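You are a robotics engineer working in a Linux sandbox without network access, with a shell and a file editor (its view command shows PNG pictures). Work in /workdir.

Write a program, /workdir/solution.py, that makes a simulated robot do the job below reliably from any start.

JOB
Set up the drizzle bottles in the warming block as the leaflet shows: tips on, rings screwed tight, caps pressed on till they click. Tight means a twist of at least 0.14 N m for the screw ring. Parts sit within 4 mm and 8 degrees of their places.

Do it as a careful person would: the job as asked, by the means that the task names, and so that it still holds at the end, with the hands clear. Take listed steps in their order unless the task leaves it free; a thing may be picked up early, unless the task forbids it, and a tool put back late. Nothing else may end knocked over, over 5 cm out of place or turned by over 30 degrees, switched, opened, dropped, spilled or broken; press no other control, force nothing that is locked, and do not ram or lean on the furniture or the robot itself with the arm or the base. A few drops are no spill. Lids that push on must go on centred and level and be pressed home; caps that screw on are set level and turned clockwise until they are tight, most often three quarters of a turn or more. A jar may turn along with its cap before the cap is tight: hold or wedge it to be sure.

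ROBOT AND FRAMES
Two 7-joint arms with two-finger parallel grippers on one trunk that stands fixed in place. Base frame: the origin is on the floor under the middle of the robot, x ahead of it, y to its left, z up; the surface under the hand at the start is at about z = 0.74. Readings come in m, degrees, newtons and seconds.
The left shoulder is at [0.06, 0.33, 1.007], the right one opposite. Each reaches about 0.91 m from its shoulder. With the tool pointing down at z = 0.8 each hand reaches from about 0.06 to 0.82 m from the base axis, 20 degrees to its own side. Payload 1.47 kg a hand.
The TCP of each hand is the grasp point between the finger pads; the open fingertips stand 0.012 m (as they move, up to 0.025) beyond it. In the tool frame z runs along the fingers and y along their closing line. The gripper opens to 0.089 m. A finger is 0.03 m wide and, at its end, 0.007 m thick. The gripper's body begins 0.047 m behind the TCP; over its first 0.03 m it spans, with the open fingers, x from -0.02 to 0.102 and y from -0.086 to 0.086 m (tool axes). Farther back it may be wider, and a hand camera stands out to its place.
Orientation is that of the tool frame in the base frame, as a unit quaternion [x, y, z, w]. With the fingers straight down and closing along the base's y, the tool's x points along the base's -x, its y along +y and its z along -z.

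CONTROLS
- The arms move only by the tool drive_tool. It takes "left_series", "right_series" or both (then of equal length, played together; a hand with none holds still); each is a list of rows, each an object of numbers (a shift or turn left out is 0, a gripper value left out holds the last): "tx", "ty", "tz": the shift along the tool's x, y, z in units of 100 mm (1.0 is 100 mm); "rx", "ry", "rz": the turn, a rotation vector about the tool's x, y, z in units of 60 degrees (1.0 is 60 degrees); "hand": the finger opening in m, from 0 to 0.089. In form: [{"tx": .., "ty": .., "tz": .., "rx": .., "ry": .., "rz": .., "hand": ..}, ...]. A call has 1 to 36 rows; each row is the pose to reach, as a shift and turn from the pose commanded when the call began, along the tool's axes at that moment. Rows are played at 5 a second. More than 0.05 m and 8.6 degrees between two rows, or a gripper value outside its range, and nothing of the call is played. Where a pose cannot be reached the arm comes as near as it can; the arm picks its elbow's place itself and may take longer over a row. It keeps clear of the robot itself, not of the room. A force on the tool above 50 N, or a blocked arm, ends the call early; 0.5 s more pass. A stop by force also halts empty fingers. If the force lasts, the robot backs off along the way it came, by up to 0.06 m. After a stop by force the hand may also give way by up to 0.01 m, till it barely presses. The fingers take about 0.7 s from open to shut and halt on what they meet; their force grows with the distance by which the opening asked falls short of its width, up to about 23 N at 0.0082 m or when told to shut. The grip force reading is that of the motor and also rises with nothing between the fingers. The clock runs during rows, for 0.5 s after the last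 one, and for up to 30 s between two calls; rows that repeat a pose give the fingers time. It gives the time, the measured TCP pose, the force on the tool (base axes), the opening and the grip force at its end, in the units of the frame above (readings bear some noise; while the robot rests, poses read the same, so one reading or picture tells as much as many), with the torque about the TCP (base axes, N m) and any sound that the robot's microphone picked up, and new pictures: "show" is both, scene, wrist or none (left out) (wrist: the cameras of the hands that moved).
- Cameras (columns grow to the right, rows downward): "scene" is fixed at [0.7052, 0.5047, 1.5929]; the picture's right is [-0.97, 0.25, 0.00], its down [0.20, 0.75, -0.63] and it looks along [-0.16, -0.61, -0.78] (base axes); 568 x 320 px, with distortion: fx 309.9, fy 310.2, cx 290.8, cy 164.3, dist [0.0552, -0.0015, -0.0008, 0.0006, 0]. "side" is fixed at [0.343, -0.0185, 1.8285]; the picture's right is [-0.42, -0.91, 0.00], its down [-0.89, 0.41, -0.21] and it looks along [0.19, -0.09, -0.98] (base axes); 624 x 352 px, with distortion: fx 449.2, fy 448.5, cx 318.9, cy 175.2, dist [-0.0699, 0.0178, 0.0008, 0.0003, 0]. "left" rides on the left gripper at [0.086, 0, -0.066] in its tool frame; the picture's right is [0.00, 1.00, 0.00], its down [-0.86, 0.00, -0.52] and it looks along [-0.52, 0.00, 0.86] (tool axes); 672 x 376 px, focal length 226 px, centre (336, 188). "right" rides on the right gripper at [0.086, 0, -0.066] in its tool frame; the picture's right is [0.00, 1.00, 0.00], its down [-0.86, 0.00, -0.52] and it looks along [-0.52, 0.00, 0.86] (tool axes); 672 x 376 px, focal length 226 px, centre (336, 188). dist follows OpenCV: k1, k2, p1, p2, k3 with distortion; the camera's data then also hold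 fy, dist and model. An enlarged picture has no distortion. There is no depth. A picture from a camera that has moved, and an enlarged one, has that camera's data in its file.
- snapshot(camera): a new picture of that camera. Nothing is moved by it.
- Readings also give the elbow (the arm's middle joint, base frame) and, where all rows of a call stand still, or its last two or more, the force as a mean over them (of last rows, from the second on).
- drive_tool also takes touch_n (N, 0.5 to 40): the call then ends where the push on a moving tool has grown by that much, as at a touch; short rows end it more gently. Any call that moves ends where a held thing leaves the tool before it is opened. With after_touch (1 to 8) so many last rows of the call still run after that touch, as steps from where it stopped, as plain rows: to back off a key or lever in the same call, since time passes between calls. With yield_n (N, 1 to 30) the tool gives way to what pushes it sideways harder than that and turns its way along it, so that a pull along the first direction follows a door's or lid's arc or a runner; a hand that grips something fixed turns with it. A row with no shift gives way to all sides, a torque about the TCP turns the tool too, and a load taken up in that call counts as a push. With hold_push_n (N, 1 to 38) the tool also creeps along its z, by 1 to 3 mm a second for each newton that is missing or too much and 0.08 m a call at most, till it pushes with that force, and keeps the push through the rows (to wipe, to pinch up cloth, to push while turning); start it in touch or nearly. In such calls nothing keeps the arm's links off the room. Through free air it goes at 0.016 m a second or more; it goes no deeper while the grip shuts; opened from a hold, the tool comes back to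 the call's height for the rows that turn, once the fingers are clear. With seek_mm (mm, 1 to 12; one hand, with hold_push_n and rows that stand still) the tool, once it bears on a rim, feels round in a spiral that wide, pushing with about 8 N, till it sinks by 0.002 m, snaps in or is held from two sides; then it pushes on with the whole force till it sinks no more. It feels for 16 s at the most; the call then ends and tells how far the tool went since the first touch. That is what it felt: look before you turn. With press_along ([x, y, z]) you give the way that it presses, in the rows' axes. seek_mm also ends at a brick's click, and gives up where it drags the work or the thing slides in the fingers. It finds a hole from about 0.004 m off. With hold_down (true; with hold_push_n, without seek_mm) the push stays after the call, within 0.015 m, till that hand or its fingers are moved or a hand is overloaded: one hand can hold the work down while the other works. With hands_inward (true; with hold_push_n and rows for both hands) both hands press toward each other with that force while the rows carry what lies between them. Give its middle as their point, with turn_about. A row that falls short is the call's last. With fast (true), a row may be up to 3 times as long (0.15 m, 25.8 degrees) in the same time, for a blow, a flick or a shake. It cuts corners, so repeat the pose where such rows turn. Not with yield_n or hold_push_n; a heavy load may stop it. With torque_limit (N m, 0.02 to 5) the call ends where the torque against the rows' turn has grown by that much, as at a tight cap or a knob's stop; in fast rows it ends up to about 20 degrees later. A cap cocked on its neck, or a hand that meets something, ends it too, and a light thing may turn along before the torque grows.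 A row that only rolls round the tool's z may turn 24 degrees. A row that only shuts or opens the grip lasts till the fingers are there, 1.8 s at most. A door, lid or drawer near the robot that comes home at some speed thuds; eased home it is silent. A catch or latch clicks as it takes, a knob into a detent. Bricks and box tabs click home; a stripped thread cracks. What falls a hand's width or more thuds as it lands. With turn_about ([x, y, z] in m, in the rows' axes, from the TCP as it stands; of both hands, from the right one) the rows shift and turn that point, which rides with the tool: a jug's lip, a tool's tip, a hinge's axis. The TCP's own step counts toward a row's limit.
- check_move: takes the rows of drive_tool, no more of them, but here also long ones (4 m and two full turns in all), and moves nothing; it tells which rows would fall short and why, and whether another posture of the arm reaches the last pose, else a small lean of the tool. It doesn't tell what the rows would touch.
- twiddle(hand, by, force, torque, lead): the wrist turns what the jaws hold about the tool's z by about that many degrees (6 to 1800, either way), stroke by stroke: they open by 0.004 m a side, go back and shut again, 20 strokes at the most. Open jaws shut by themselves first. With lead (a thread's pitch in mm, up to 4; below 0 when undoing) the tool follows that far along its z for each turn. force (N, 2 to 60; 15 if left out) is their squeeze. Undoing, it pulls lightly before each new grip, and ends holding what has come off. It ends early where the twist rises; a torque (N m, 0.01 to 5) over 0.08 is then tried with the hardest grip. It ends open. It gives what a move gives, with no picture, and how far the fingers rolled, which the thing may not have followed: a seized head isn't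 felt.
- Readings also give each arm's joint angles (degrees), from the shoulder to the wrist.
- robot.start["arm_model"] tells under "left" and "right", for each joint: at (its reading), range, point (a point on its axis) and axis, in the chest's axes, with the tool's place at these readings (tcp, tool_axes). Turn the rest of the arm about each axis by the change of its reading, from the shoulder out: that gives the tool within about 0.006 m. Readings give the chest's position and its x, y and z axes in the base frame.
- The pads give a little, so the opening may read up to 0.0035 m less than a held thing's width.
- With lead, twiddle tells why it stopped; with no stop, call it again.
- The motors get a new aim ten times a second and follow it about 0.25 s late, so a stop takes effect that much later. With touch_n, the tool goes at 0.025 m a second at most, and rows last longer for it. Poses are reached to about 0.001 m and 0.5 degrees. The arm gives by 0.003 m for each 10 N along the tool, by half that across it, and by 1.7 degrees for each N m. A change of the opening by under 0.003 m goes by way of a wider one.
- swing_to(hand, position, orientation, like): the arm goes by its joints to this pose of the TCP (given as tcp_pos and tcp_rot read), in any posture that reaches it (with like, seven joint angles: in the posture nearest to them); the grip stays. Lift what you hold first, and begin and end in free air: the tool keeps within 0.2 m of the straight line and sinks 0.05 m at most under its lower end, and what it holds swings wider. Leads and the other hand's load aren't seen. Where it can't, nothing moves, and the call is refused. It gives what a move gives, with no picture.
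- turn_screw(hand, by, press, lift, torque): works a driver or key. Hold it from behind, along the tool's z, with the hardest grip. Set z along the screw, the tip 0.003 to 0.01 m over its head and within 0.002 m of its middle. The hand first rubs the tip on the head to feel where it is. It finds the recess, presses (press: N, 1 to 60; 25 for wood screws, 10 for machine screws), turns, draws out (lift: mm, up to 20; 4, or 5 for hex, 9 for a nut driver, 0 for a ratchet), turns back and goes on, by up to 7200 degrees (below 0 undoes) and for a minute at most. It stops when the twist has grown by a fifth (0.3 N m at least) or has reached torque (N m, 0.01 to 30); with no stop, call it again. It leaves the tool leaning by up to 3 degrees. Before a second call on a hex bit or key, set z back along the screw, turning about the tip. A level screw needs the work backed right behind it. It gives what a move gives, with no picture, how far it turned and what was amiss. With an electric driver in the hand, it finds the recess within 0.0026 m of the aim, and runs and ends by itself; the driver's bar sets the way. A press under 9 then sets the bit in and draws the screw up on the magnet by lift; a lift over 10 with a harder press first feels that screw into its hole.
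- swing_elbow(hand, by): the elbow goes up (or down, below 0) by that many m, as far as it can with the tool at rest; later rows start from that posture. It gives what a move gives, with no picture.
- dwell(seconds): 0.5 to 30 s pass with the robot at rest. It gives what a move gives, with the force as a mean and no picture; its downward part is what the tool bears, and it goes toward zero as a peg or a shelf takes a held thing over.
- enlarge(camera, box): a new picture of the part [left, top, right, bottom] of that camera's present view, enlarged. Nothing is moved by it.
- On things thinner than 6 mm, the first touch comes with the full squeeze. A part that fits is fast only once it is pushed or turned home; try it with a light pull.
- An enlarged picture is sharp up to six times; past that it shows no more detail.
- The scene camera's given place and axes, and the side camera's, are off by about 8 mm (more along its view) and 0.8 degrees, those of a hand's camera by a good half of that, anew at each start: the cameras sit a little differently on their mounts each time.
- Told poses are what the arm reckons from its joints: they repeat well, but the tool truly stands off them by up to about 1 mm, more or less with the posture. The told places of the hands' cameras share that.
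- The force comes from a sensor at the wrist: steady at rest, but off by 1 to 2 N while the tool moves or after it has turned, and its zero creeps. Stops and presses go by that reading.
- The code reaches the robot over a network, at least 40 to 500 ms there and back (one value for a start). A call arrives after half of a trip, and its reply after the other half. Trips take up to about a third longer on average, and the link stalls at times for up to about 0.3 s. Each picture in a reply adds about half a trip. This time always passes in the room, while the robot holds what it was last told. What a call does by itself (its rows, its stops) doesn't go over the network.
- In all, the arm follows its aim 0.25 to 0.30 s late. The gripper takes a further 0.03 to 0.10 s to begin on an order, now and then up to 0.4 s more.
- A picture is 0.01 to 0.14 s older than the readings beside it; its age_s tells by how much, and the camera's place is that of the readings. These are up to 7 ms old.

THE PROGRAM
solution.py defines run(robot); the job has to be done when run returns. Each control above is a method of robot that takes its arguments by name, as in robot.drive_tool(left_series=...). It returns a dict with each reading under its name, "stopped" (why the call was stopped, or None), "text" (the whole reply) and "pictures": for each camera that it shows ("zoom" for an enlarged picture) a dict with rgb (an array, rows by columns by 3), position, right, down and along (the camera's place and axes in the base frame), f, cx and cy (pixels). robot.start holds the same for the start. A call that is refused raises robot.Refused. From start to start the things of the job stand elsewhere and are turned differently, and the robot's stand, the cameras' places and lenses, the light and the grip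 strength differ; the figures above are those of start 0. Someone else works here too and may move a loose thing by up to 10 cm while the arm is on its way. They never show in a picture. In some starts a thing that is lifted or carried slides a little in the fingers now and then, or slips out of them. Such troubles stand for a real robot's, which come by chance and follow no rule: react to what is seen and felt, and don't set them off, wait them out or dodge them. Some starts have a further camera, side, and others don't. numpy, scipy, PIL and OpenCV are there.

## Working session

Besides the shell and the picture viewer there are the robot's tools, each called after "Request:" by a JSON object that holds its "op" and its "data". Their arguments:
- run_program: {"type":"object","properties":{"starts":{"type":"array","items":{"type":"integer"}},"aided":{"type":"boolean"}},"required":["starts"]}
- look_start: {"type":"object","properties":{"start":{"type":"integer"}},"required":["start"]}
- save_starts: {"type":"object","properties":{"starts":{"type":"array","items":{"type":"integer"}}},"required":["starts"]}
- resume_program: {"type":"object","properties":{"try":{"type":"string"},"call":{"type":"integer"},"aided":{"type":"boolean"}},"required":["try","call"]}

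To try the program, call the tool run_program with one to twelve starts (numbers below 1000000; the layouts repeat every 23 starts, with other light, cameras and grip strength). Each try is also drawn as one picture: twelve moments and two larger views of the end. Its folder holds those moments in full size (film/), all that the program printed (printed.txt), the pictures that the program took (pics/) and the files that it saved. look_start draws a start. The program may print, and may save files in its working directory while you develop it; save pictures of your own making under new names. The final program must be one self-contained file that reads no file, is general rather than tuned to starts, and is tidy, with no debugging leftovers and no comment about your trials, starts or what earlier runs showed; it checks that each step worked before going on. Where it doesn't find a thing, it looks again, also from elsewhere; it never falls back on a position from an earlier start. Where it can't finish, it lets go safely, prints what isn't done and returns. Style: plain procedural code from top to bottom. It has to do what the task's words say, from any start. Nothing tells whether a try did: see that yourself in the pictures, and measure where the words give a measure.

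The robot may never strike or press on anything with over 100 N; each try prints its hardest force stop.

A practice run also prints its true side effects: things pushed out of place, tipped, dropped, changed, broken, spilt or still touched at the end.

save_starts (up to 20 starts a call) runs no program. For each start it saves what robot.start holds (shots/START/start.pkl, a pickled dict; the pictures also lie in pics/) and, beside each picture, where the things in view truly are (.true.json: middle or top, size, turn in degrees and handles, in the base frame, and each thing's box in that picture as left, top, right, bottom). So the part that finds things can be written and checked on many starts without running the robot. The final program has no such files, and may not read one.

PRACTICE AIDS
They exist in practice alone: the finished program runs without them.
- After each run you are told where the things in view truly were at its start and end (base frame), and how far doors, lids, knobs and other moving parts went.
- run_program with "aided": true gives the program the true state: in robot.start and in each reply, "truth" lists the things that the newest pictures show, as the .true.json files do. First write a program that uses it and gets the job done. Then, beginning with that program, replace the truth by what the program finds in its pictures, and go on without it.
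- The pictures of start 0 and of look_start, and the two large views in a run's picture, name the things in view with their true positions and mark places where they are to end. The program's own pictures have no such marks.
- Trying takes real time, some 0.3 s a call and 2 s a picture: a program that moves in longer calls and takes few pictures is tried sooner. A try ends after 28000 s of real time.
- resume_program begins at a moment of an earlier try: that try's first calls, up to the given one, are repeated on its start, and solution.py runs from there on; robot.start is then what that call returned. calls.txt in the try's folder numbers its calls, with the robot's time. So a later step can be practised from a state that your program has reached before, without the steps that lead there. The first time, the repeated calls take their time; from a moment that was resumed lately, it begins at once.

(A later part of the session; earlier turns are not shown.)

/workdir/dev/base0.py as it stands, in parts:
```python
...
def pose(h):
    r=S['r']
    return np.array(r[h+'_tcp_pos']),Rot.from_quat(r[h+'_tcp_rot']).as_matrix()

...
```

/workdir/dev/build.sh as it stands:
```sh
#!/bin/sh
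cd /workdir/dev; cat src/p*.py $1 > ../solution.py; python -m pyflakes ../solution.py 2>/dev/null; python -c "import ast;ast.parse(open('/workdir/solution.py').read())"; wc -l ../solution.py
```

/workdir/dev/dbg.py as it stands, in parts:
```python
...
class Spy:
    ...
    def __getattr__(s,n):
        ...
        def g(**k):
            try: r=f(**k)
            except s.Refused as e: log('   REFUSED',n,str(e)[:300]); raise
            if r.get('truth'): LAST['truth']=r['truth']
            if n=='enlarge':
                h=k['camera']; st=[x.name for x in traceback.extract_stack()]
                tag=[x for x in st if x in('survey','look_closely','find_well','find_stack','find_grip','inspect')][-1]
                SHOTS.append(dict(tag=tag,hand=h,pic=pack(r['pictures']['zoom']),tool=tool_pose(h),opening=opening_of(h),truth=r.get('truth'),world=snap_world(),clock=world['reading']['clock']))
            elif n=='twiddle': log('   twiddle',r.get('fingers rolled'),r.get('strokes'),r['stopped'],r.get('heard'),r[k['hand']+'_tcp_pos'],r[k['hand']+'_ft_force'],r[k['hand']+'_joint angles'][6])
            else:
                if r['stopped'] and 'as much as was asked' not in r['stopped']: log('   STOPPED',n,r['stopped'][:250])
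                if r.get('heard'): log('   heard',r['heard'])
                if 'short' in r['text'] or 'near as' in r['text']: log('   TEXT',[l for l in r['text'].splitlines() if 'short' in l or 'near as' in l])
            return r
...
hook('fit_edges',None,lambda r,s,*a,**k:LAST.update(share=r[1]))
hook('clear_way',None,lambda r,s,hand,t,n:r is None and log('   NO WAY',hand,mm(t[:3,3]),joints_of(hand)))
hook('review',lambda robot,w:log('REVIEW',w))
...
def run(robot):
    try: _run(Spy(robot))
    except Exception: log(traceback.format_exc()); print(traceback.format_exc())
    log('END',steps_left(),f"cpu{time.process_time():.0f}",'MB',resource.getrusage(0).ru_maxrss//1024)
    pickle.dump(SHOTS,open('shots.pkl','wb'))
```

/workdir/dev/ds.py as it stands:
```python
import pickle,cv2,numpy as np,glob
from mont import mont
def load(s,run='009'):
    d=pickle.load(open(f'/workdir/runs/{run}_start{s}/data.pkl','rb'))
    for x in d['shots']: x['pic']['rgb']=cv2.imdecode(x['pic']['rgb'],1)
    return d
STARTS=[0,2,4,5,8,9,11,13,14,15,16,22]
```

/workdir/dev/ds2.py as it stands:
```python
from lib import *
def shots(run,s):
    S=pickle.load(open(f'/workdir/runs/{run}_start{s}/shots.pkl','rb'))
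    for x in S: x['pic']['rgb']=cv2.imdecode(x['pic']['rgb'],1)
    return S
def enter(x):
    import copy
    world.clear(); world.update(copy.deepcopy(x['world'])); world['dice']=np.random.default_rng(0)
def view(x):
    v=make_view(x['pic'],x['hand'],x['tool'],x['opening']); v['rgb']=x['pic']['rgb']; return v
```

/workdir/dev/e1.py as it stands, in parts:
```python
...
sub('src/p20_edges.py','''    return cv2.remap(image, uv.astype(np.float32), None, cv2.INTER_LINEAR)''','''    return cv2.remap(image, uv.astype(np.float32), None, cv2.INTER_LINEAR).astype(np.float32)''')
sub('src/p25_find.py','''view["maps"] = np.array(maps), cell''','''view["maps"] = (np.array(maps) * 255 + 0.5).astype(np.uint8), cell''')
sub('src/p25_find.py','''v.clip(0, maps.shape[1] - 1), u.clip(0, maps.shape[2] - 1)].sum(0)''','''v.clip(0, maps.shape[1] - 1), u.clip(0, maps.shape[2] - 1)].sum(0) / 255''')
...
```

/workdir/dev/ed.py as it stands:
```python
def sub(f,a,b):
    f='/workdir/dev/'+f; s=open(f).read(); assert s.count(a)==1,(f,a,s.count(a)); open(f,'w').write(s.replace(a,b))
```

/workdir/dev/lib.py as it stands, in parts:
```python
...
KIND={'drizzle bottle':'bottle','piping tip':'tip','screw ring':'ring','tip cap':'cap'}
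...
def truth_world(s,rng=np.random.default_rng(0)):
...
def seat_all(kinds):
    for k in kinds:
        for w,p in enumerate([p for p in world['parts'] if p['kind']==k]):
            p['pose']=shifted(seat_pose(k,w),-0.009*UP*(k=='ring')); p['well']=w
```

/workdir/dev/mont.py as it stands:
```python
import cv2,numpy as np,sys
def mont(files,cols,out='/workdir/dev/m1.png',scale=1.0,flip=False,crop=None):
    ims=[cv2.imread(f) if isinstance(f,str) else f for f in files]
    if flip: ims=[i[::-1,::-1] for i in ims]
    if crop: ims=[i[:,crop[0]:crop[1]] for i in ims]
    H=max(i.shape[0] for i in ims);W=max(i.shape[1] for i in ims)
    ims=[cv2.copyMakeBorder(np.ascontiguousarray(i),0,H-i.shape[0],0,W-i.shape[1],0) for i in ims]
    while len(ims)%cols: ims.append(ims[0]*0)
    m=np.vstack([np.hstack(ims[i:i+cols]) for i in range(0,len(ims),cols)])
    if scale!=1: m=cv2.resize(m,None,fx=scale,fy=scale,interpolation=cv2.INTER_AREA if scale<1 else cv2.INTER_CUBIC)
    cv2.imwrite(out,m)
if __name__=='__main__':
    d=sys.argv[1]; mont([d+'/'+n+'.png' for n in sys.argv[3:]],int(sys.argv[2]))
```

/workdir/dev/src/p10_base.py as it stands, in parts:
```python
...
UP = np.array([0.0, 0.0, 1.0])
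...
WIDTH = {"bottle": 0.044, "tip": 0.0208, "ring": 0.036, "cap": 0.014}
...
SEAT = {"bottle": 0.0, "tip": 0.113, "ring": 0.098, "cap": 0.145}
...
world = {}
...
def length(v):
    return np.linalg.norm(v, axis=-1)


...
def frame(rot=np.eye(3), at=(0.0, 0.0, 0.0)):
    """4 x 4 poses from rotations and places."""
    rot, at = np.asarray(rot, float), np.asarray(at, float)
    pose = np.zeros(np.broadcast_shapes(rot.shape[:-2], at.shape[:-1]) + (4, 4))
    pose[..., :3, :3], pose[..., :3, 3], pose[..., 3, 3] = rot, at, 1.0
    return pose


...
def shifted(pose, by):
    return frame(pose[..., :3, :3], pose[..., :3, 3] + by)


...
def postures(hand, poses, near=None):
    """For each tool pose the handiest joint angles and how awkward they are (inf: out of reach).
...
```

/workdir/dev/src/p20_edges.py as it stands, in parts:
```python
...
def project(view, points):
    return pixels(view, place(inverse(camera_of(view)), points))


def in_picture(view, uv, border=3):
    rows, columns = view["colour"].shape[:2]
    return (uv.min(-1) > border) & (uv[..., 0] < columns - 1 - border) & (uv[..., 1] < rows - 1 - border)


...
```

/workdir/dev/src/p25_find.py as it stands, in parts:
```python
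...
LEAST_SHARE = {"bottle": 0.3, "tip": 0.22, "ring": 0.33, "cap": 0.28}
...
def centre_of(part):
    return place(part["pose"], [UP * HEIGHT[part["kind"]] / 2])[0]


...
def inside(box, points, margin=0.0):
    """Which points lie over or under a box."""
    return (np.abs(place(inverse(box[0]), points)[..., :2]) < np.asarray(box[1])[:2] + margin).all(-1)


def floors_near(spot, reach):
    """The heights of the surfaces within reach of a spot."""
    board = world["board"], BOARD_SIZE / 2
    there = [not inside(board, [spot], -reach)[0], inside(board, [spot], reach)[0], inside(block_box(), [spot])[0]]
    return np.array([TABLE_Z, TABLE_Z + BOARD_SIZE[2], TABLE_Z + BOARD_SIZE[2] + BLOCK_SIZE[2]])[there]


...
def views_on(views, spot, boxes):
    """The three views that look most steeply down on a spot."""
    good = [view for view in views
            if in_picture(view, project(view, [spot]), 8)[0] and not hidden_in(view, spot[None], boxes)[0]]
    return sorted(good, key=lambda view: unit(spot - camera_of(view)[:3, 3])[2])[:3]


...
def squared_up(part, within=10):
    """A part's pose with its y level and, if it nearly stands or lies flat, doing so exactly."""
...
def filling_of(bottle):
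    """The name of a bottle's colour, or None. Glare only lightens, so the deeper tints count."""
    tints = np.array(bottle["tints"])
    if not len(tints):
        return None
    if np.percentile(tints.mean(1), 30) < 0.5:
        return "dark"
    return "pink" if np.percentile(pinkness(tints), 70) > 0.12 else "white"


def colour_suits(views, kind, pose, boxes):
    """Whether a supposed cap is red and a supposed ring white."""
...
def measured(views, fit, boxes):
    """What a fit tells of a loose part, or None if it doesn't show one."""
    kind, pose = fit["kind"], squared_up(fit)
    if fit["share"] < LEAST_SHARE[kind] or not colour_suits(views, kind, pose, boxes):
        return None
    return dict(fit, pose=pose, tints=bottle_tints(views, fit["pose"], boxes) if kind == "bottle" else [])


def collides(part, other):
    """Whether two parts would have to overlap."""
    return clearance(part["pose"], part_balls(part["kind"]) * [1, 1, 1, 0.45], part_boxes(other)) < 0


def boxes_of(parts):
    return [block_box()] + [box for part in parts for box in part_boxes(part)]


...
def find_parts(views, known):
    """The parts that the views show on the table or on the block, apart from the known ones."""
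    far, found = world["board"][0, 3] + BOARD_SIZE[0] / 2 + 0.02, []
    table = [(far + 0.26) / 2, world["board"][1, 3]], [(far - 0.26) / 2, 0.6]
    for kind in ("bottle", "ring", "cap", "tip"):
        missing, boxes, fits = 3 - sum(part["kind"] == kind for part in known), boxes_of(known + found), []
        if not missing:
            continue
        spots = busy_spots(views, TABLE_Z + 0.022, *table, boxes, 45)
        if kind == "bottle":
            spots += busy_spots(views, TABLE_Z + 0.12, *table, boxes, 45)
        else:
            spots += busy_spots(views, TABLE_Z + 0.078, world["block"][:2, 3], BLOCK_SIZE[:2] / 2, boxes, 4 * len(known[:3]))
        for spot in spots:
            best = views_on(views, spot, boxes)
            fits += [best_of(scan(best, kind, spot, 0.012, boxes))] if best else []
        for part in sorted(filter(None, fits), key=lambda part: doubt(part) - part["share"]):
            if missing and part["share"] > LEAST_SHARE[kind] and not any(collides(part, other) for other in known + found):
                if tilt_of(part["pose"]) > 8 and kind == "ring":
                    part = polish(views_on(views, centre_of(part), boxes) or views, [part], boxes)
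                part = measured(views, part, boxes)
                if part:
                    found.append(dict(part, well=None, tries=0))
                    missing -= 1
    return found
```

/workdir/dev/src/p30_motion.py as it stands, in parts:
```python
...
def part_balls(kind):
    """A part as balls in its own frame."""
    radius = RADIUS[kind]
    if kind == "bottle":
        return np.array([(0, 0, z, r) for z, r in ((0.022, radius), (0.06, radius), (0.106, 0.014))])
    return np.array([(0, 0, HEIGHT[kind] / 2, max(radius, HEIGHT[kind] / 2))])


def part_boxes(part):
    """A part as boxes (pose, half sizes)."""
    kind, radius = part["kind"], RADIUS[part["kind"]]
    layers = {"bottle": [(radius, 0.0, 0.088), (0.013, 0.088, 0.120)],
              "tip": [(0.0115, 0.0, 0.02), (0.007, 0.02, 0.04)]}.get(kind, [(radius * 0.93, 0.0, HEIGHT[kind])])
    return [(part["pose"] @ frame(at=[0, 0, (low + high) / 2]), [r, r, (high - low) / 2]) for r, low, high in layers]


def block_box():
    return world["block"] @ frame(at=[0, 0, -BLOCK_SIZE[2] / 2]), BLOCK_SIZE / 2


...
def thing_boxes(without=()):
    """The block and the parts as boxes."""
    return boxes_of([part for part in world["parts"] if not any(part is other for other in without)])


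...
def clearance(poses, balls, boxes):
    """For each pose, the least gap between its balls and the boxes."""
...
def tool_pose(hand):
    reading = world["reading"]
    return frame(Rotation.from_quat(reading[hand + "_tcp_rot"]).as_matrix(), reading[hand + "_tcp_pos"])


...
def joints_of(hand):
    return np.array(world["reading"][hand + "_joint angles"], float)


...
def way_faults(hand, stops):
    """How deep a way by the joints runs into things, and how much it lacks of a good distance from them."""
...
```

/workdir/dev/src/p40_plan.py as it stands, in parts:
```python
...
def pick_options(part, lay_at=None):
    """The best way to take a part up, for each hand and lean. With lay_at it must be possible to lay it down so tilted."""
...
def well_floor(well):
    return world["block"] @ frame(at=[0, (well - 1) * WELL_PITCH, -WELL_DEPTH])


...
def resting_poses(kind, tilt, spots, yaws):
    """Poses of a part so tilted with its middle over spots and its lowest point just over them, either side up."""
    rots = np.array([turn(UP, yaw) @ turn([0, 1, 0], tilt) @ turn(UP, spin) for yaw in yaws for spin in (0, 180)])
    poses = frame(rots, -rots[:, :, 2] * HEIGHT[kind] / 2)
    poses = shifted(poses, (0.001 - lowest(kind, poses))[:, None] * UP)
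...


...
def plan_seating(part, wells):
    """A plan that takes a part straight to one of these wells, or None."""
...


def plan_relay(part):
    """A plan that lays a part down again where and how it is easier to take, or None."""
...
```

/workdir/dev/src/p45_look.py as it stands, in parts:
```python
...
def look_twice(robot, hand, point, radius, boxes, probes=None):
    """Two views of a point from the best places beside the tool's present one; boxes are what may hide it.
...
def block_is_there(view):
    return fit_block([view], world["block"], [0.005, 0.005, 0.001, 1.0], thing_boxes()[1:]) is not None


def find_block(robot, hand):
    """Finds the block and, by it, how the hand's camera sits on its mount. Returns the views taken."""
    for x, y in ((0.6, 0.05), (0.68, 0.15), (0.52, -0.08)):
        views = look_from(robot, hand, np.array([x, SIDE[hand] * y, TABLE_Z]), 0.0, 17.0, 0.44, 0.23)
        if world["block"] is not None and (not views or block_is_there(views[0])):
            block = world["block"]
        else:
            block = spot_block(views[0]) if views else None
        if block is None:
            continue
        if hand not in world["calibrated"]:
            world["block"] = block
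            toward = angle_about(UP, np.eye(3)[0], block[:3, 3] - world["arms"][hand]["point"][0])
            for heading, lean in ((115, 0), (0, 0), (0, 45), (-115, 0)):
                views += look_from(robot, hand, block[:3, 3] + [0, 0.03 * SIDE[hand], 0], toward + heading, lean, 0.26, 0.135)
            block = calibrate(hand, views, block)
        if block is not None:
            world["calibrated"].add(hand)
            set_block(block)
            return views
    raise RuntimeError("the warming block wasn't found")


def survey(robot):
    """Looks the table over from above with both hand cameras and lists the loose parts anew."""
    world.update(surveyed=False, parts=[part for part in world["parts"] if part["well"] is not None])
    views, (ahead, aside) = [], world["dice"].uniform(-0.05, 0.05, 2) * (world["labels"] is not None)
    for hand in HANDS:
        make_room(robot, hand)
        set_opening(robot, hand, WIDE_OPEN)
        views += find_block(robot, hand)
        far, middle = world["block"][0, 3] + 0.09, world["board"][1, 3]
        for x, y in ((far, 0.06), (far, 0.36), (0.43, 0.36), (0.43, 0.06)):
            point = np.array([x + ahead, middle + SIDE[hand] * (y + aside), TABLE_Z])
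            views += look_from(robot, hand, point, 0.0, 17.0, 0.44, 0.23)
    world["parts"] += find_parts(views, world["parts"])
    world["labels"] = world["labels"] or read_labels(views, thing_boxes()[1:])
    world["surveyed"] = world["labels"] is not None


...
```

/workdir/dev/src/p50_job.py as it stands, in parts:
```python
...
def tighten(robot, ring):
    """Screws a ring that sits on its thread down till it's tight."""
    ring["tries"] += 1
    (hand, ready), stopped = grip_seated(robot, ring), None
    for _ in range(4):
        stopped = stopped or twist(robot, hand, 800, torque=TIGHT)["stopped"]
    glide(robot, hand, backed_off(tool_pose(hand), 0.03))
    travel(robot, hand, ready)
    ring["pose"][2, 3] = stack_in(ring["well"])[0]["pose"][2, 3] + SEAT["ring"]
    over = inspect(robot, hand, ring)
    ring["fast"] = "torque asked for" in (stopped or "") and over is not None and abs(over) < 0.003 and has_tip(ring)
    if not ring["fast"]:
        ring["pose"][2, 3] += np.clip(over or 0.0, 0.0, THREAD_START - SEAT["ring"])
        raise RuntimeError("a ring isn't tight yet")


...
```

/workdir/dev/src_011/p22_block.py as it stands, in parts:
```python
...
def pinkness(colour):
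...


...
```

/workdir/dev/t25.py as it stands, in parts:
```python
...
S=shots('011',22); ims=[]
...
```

```bash
cd /workdir/dev; export OMP_NUM_THREADS=1 OPENBLAS_NUM_THREADS=1; cat > t29.py <<'E'
import lib
from lib import *
G=lib.__dict__
class Fake:
    class Refused(Exception): pass
    def put(s,hand,pose,joints=None):
        if joints is None:
            j,c=postures(hand,pose[None],joints_of(hand)); joints=j[0] if np.isfinite(c[0]) else joints_of(hand)
            if not np.isfinite(c[0]): print('   glide out of reach',sys._getframe(4).f_code.co_name,sys._getframe(5).f_code.co_name)
        r=dict(world['reading']); r[hand+'_tcp_pos']=pose[:3,3]; r[hand+'_tcp_rot']=Rotation.from_matrix(pose[:3,:3]).as_quat(); r[hand+'_joint angles']=joints; r['stopped']=None; r['heard']='snap'
        return r
    def swing_to(s,hand,position,like,orientation): return s.put(hand,frame(Rotation.from_quat(orientation).as_matrix(),position),like)
    def dwell(s,seconds): return world['reading']
    def twiddle(s,hand,**k): return dict(world['reading'],stopped='torque asked for')
    def drive_tool(s,**k):
        hand='left' if 'left_series' in k else 'right'; row=k[hand+'_series'][-1]
        if 'hand' in row:
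            o=row['hand']
            if o==0: o=WIDTH[min(world['parts'],key=lambda p:length(centre_of(p)-tool_pose(hand)[:3,3]-0.018*tool_pose(hand)[:3,2])+0.02*(p['well'] is not None and p['kind']!='ring'))['kind']]
            return dict(world['reading'],**{hand+'_opening':o},stopped=None)
        return s.put(hand,tool_pose(hand)@frame(Rotation.from_rotvec(np.array([row[a] for a in('rx','ry','rz')])*60,degrees=True).as_matrix(),np.array([row[a] for a in('tx','ty','tz')])/10))
G['look']=lambda *a:{}
G['look_closely']=lambda robot,hand,part:look_twice(robot,hand,centre_of(part),0.04,thing_boxes([part]))
G['fit_block']=lambda *a:world['block']
G['find_stack']=lambda robot,hand,well:bool(look_twice(robot,hand,well_floor(well)[:3,3]+0.13*UP,0.04,[]))
G['find_grip']=lambda *a:None
G['inspect']=lambda robot,hand,part:0.0*len(look_twice(robot,hand,centre_of(part),0.04,[]))
G['spot_block']=lambda *a:world['block']; G['calibrate']=lambda h,v,b:b; G['find_parts']=lambda v,k:P if not k else []; G['read_labels']=lambda *a:['pink','white','dark']
cw=clear_way; stat=[]
def clear_way2(hand,t,n):
    r=cw(hand,t,n); who=sys._getframe(2).f_code.co_name
    if r is None: print('   NO WAY',who,hand,t[:3,3],tool_pose(hand)[:3,3])
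    else:
        f=way_faults(hand,r)[1]; stat.append(len(r))
        if f>0.012: print('   lack',who,hand,round(f,3),len(r))
    return r
G['clear_way']=clear_way2
for s in map(int,sys.argv[2:]):
    rng=np.random.default_rng(int(sys.argv[1])+s); t0=time.time()
    truth_world(s,rng); P=world['parts']; blk,board=world['block'],world['board']; R=Fake(); R.start=world['reading']
    tints=list(rng.permutation(np.array([[.3,.3,.3],[1,1,1],[1,.6,.8]])))
    for p in P: p.update(tries=0,tints=[tints.pop()] if p['kind']=='bottle' else [])
    G['begin'](R); world['block']=blk; G['begin_']=G['begin']; G['begin']=lambda r:None; stat.clear()
    print('==',s); run(R); G['begin']=G['begin_']; print('   ',np.bincount(stat),round(time.time()-t0),'s',flush=True)
E
(python t29.py 1 0 1 2 3 4 5 6 7 8 9 10 11 > a.txt 2>&1 & python t29.py 1 12 13 14 15 16 17 18 19 20 21 22 > b.txt 2>&1; wait); cat a.txt b.txt | cut -c1-160 | uniq -c | head -150
```

```text
      1 == 0
      1 All three bottles are set up.
      1     [ 0  0 40 13  2] 28 s
      1 == 1
      1 All three bottles are set up.
      1     [ 0  0 37 15  3] 19 s
      1 == 2
      1 All three bottles are set up.
      1     [ 0  0 38 14  3] 25 s
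      1 == 3
      1 All three bottles are set up.
      1     [ 0  0 50 12  2] 25 s
      1 == 4
      1 All three bottles are set up.
      1     [ 0  0 44 14  2] 30 s
      1 == 5
      1 All three bottles are set up.
      1     [ 0  0 44 13  6] 32 s
      1 == 6
      1 All three bottles are set up.
      1     [ 0  0 49 10  2] 25 s
      1 == 7
      1 All three bottles are set up.
      1     [ 0  0 40 18  2] 23 s
      1 == 8
     26 Setback: no cap is at hand
      1 Not done (wells count from the right): cap at well 2
      1     [  0   0 344  16   1] 34 s
      1 == 9
      1 All three bottles are set up.
      1     [ 0  0 39 15  1] 25 s
      1 == 10
      1 All three bottles are set up.
      1     [ 0  0 41 11  3] 18 s
      1 == 11
      1    lack poise left 0.019 3
      1    lack seat left 0.028 3
      1 All three bottles are set up.
      1     [ 0  0 40 13  4] 18 s
      1 == 12
      1 All three bottles are set up.
      1     [ 0  0 37 20  2] 23 s
      1 == 13
      1 All three bottles are set up.
      1     [ 0  0 40 11  6] 19 s
      1 == 14
      1 All three bottles are set up.
      1     [ 0  0 41 13  3] 25 s
      1 == 15
      1 All three bottles are set up.
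      1     [ 0  0 46 12  2] 24 s
      1 == 16
     26 Setback: no tip is at hand
      1 Not done (wells count from the right): tip at well 3, ring at well 1, ring at well 2, ring at well 3, cap at well 1, cap at well 2, cap at well 3
      1     [  0   0 326   7   2] 17 s
      1 == 17
      1 All three bottles are set up.
      1     [ 0  0 41 13  3] 24 s
      1 == 18
      1 All three bottles are set up.
      1     [ 0  0 44 15  2] 21 s
      1 == 19
      1 All three bottles are set up.
      1     [ 0  0 42 14  2] 23 s
      1 == 20
      1 All three bottles are set up.
      1     [ 0  0 40 14  1] 19 s
      1 == 21
      1 All three bottles are set up.
      1     [ 0  0 44 14  3] 25 s
      1 == 22
      1 All three bottles are set up.
      1     [ 0  0 43 13  2] 20 s
```

```bash
cd /workdir/dev; export OMP_NUM_THREADS=1 OPENBLAS_NUM_THREADS=1; cat > t30.py <<'E'
from lib import *
# lying parts anywhere on the table, any yaw: which have no plan at all?
s=int(sys.argv[1]); rng=np.random.default_rng(s)
truth_world(s,rng); P=world['parts']
for kind,tilt in (('tip',107),('cap',90),('ring',90),('cap',180),('ring',180)):
    truth_world(s,rng); seat_all(list(SEAT)[:list(SEAT).index(kind)]); world['parts']=[p for p in world['parts'] if p['well'] is not None]
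    base=list(world['parts']); res=[]
    for n in range(30):
        xy=[rng.uniform(0.4,world['board'][0,3]+0.12),world['board'][1,3]+rng.uniform(-0.42,0.3)]
        if inside(block_box(),[xy+[0]],0.03)[0]: continue
        fl=floors_near(np.array(xy+[0]),0.03)
        if len(fl)>1: continue
        yaw=rng.uniform(0,360); pose=shifted(resting_poses(kind,tilt,[xy+[fl[0]]],[yaw])[0],-0.001*UP)
        p=dict(kind=kind,pose=pose,well=None); p['pose']=squared_up(p); world['parts']=base+[p]
        pl=plan_seating(p,[rng.integers(3)]); r=None if pl else plan_relay(p)
        res.append('S' if pl else 'r' if r else '-')
        if not pl and not r: print('  none',kind,tilt,np.round(xy,2),round(yaw),'rel block',(np.array(xy)-world['block'][:2,3]).round(2),len(pick_options(p)),len(pick_options(p,tilt)))
    print(kind,tilt,''.join(res),flush=True)
E
(python t30.py 16 > a.txt 2>&1 & python t30.py 8 > b.txt 2>&1; wait); cat a.txt b.txt; grep -A14 "== 16\|== 8 " t1.txt | grep -v " 0 \["
```

```text
  none tip 107 [0.69 0.1 ] 289 rel block [0.07 0.07] 0 0
  none tip 107 [0.78 0.06] 134 rel block [0.16 0.03] 0 0
tip 107 SSSSSSS-S-SSSSSSSrSS
  none cap 90 [ 0.72 -0.02] 269 rel block [ 0.1  -0.05] 0 0
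  none cap 90 [ 0.79 -0.13] 262 rel block [ 0.18 -0.16] 0 0
  none cap 90 [ 0.78 -0.02] 118 rel block [ 0.16 -0.05] 0 0
  none cap 90 [ 0.69 -0.02] 162 rel block [ 0.07 -0.05] 0 0
cap 90 r-SSrSS--SSS-SSSSSS
ring 90 SSSSSSSSSSSSSSSSSSSSS
cap 180 rrrrrrrrrrrrrrrrrrrrrrrrr
ring 180 rrrrrrrrrrrrrrrrrrrrrrr
  none tip 107 [ 0.79 -0.06] 158 rel block [ 0.12 -0.14] 0 0
  none tip 107 [0.83 0.19] 112 rel block [0.17 0.11] 0 0
tip 107 -SSSSSSSSSSSSSS-SS
  none cap 90 [ 0.77 -0.  ] 334 rel block [ 0.11 -0.08] 0 0
  none cap 90 [0.84 0.12] 33 rel block [0.18 0.04] 0 0
  none cap 90 [0.76 0.17] 291 rel block [0.1  0.09] 0 0
  none cap 90 [0.8 0.3] 263 rel block [0.13 0.22] 0 0
cap 90 SS-S--SSSSSrSSSSSS-S
  none ring 90 [0.82 0.03] 183 rel block [ 0.16 -0.05] 0 0
  none ring 90 [ 0.77 -0.01] 81 rel block [ 0.11 -0.09] 0 0
ring 90 -SSSSSSSSSSSSSSS-SSS
  none cap 180 [0.74 0.17] 140 rel block [0.07 0.09] 0 0
cap 180 -rrrrrrrrrrrrrrrr
ring 180 rrrrrrrrrrrrr
== 8 ['scene', 'right', 'left', 'side'] [0.3676, 0.1331, 1.0768] [0.3521, -0.1718, 1.1072] [-0.0, -0.0, 1.0069] [[1.0, 0.0, 0.0], [0.0, 1.0, 0.0], [0.0, 0.0, 1.0]]
   piping tip     [0.539, 0.114, 0.748] [0.025, 0.025, 0.04] 65.0 108 [0.73, 0.767] 
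   tip cap        [0.692, -0.303, 0.747] [0.014, 0.014, 0.018] -178.0 92 [0.737, 0.757] 
== 9 ['scene', 'right', 'left', 'side'] [0.3835, 0.0781, 1.1111] [0.5615, -0.3446, 1.0353] [0.0, -0.0001, 1.0069] [[1.0, 0.0, 0.0], [0.0, 1.0, 0.0], [0.0, 0.0, 1.0]]
--
== 16 ['scene', 'right', 'left', 'side'] [0.4557, 0.0802, 1.0237] [0.3666, -0.2823, 1.0946] [-0.0001, 0.0002, 1.0068] [[1.0, 0.0, 0.0], [-0.0, 1.0, 0.0], [0.0, 0.0, 1.0]]
   piping tip     [0.766, -0.374, 0.748] [0.025, 0.025, 0.04] 44.0 107 [0.727, 0.769] 
```

```bash
cd /workdir/dev; export OMP_NUM_THREADS=1 OPENBLAS_NUM_THREADS=1; cat > t31.py <<'E'
from ds2 import *
import resource
for a in sys.argv[1:]:
    run,s=a.split(':'); S=shots(run,s); n=next(i for i,x in enumerate(S) if x['tag']!='survey'); enter(S[n]); world['parts']=[]
    T={(t['name'],tuple(t['centre'])) for x in S[:n] for t in (x['truth'] or []) if t['name'] in KIND}
    V=[view(x) for x in S[:n]]; t0=time.process_time(); F=find_parts(V,[]); out=[]
    for p in F:
        d=min(length(centre_of(p)-c) for k,c in T if KIND[k]==p['kind'])
        out.append(f"{p['kind'][0]}{(filling_of(p) or '?')[0] if p['kind']=='bottle' else ''}{p['share']:.2f}"+(f"!{d*1000:.0f}" if d>0.006 else ''))
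    print(a,len(F),' '.join(out),f"{time.process_time()-t0:.0f}s",resource.getrusage(0).ru_maxrss//1024,flush=True)
E
(python t31.py 010:0 010:5 011:4 011:8 011:9 011:11 > a.txt 2>&1 & python t31.py 011:12 011:15 011:16 011:17 011:19 011:22 > b.txt 2>&1; wait); cat a.txt b.txt; python t25.py | cut -c1-100
```

```text
010:0 12 bd0.58 bp0.43 bw0.42 r0.74 r0.73 r0.62 c0.74 c0.72 c0.69 t0.62 t0.58 t0.54 47s 401
010:5 12 bd0.54 bd0.50 bw0.48 r0.62 r0.61 r0.45 c0.79 c0.59 c0.45 t0.50 t0.41 t0.37 47s 507
011:4 12 bd0.59 bw0.57 bp0.49 r0.78 r0.61 r0.61 c0.81 c0.78 c0.44 t0.56 t0.55 t0.51 50s 507
011:8 12 bd0.62 bp0.48 bw0.47 r0.65 r0.61 r0.60 c0.74 c0.72 c0.53 t0.49 t0.45 t0.38 51s 507
011:9 12 bd0.60 bw0.38 bp0.33 r0.62 r0.63 r0.52 c0.69 c0.63 c0.60 t0.52 t0.51 t0.48 47s 507
011:11 12 bd0.60 bp0.54 bw0.36 r0.68 r0.43 r0.35 c0.67 c0.35 c0.35 t0.53 t0.36 t0.33!10 50s 514
011:12 12 bd0.63 bp0.52 bw0.47 r0.72 r0.65 r0.61 c0.75 c0.59 c0.58 t0.53 t0.51 t0.47 44s 553
011:15 12 bd0.54 bp0.53 bw0.47 r0.60 r0.60 r0.59 c0.80 c0.62 c0.50 t0.64 t0.64 t0.57 46s 553
011:16 12 bw0.58 bp0.50 bd0.46 r0.64 r0.59 r0.55 c0.81 c0.77 c0.77 t0.65 t0.52 t0.25!176 48s 553
011:17 12 bp0.58 bw0.55 bd0.49 r0.63 r0.63 r0.57!84 c0.84 c0.73 c0.55 t0.62 t0.55 t0.55 50s 553
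011:19 12 bd0.61 bp0.59 bw0.51 r0.63 r0.58 r0.54 c0.74 c0.59 c0.54 t0.50 t0.44 t0.42 53s 553
011:22 12 bd0.59 bp0.55 bw0.48 r0.75 r0.67 r0.58 c0.80 c0.76 c0.68 t0.53 t0.52 t0.52 46s 553
46 0.619480058003891 0.74 [-44.68  45.32   0.02] [0.48 0.11 0.77] [{'name': 'drizzle bottle', 'centr
48 0.6573715415782906 0.74 [-43.56  46.43   0.66] [0.48 0.11 0.77] [{'name': 'drizzle bottle', 'cent
52 0.6043321588817926 0.74 [-44.92  45.08   0.37] [0.48 0.11 0.77] [{'name': 'drizzle bottle', 'cent
```

```bash
cd /workdir/dev; export OMP_NUM_THREADS=1 OPENBLAS_NUM_THREADS=1; cat > t32.py <<'E'
from ds2 import *
from mont import mont
S=shots('010',5); n=next(i for i,x in enumerate(S) if x['tag']!='survey'); print(n); enter(S[n]); world['parts']=[]
V=[view(x) for x in S[:n]]; F=find_parts(V,[]); ims=[]
for p in F[:3]:
    print(centre_of(p),np.array(p['tints']).T)
p=F[1]
for v in V:
    uv=project(v,[centre_of(p)])[0]
    if in_picture(v,uv[None],10)[0]:
        im=cv2.copyMakeBorder(v['rgb'][...,::-1],70,70,70,70,0); ims.append(cv2.resize(im[int(uv[1]):int(uv[1])+140,int(uv[0]):int(uv[0])+140],None,fx=1.5,fy=1.5))
S=shots('011',17); n=18; enter(S[n]); print([(t['centre'],t['tilt']) for t in S[0]['truth']+S[12]['truth'] if t['name']=='screw ring'],[centre_of(p) for p in world['parts'] if p['kind']=='ring'])
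p=[p for p in world['parts'] if p['kind']=='ring'][2]
for v in map(view,S[:18]):
    uv=project(v,[centre_of(p)])[0]
    if in_picture(v,uv[None],10)[0]:
        im=cv2.copyMakeBorder(v['rgb'][...,::-1],70,70,70,70,0); ims.append(cv2.resize(im[int(uv[1]):int(uv[1])+140,int(uv[0]):int(uv[0])+140],None,fx=1.5,fy=1.5))
mont(ims,5)
E
python t32.py
```

```text
18
[0.53 0.09 0.81] [[0.82 0.48 0.44 0.76 0.95 0.53 0.46 1.08 0.59 0.68 0.39 0.37 0.99]
 [0.65 0.36 0.37 0.55 0.73 0.4  0.35 0.74 0.54 0.49 0.3  0.29 0.7 ]
 [0.78 0.42 0.44 0.67 0.75 0.49 0.41 0.81 0.62 0.57 0.36 0.34 0.72]]
[0.71 0.07 0.81] [[0.26 0.33 0.2  0.22 0.22 0.33 0.23 0.3  0.25 0.22 0.25 0.25 0.26]
 [0.28 0.38 0.17 0.21 0.26 0.36 0.22 0.4  0.22 0.22 0.25 0.29 0.26]
 [0.3  0.38 0.15 0.22 0.28 0.39 0.22 0.45 0.23 0.23 0.25 0.31 0.27]]
[0.72 0.31 0.81] [[0.78 0.86 0.82]
 [0.84 0.92 0.89]
 [0.86 0.94 0.91]]
[([0.666, 0.005, 0.762], 0), ([0.614, -0.401, 0.762], 0), ([0.43, -0.158, 0.75], 0), ([0.666, 0.005, 0.762], 0), ([0.614, -0.401, 0.762], 0), ([0.43, -0.158, 0.75], 0)] [array([ 0.62, -0.4 ,  0.76]), array([0.67, 0.  , 0.76]), array([0.59, 0.04, 0.77])]
```

View /workdir/dev/m1.png

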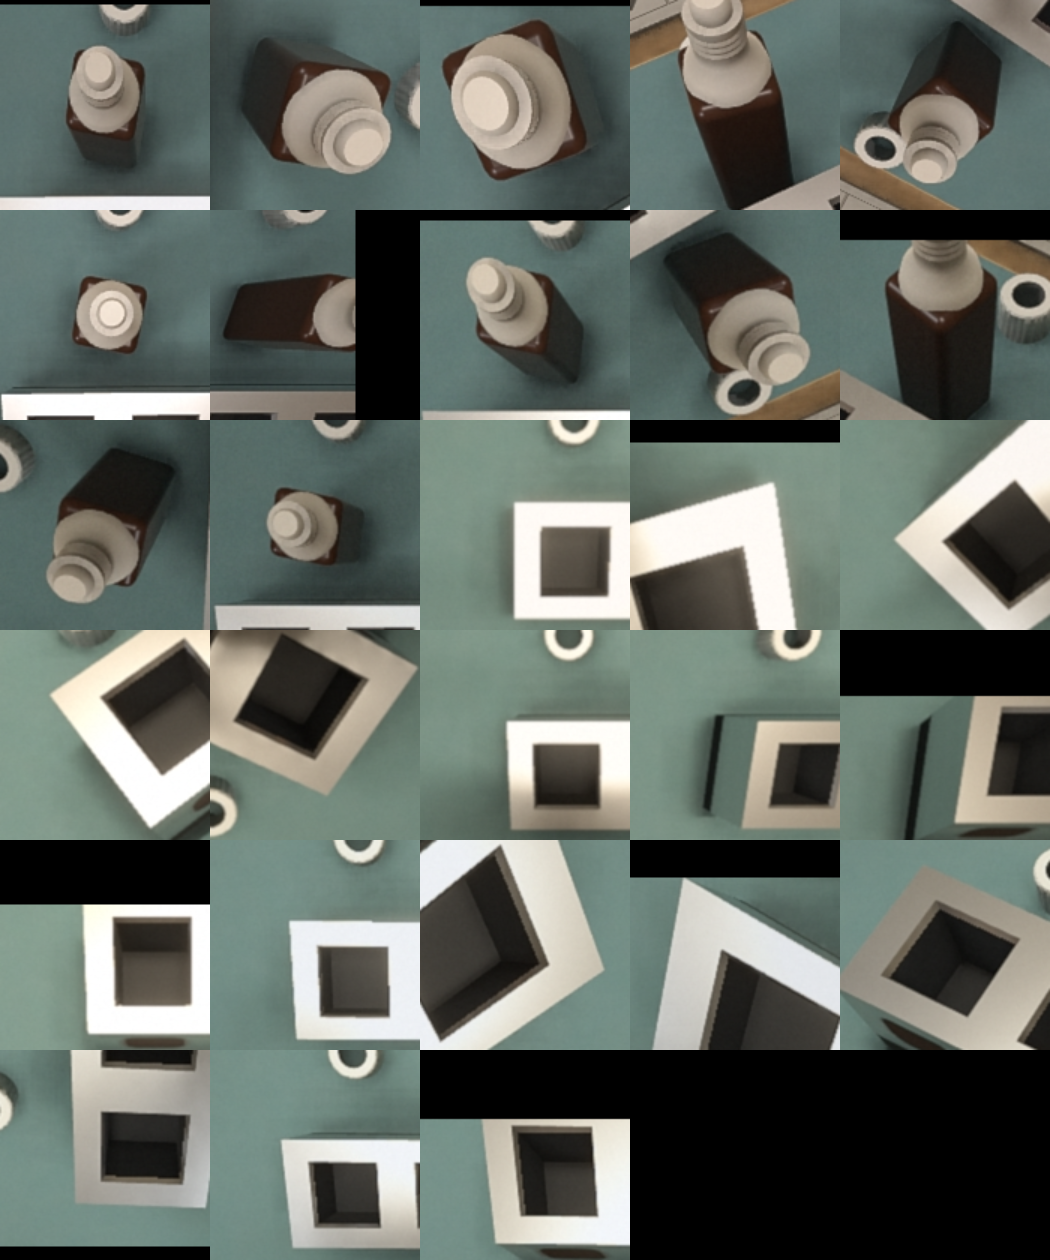

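```bash
cd /workdir/dev; cat > e3.py <<'E'
from ed import sub
sub('src/p25_find.py','''    """The name of a bottle's colour, or None. Glare only lightens, so the deeper tints count."""
    tints = np.array(bottle["tints"])
    if not len(tints):
        return None
    if np.percentile(tints.mean(1), 30) < 0.5:
        return "dark"
    return "pink" if np.percentile(pinkness(tints), 70) > 0.12 else "white"
''','''    """The name of a bottle's colour, or None if its sides haven't been seen."""
    if not bottle["tints"]:
        return None
    tints = np.array(bottle["tints"])
    light, pink = np.median(tints[:, 0]), np.percentile(pinkness(tints), 60)
    return "pink" if pink > 0.125 and light > 0.38 else "dark" if light < 0.48 else "white"
''')
sub('src/p25_find.py','''def collides(part, other):
    """Whether two parts would have to overlap."""
    return clearance(part["pose"], part_balls(part["kind"]) * [1, 1, 1, 0.45], part_boxes(other)) < 0
''','''def collides(part, boxes):
    """Whether a part would have to overlap some boxes."""
    return clearance(part["pose"], part_balls(part["kind"]) * [1, 1, 1, 0.45], boxes) < 0
''')
sub('src/p25_find.py','''not any(collides(part, other) for other in known + found):''','''not collides(part, boxes_of(known + found)):''')
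sub('src/p25_find.py','''views_on(views, centre_of(part), boxes) or views, [part], boxes)''','''views_on(views, centre_of(part), boxes), [part], boxes)''')
sub('src/p25_find.py','''    if fit["share"] < LEAST_SHARE[kind] or not colour_suits(views, kind, pose, boxes):''','''    if fit["share"] < LEAST_SHARE[kind] or collides(fit, [block_box()]) or not colour_suits(views, kind, pose, boxes):''')
E
python e3.py; export OMP_NUM_THREADS=1 OPENBLAS_NUM_THREADS=1; (python t31.py 010:5 011:16 > a.txt 2>&1 & python t31.py 011:17 011:12 > b.txt 2>&1; wait); cat a.txt b.txt; ./build.sh dbg.py
```

```text
010:5 12 bp0.54 bd0.50 bw0.48 r0.62 r0.61 r0.45 c0.79 c0.59 c0.45 t0.50 t0.41 t0.37 48s 438
011:16 12 bw0.58 bp0.50 bd0.46 r0.64 r0.59 r0.55 c0.81 c0.77 c0.77 t0.65 t0.52 t0.24!19 46s 570
011:17 12 bp0.58 bw0.55 bd0.49 r0.63 r0.63 r0.57 c0.84 c0.73 c0.55 t0.62 t0.55 t0.55 47s 425
011:12 12 bd0.63 bp0.52 bw0.47 r0.72 r0.65 r0.61 c0.75 c0.59 c0.58 t0.53 t0.51 t0.47 48s 622
1873 ../solution.py
```

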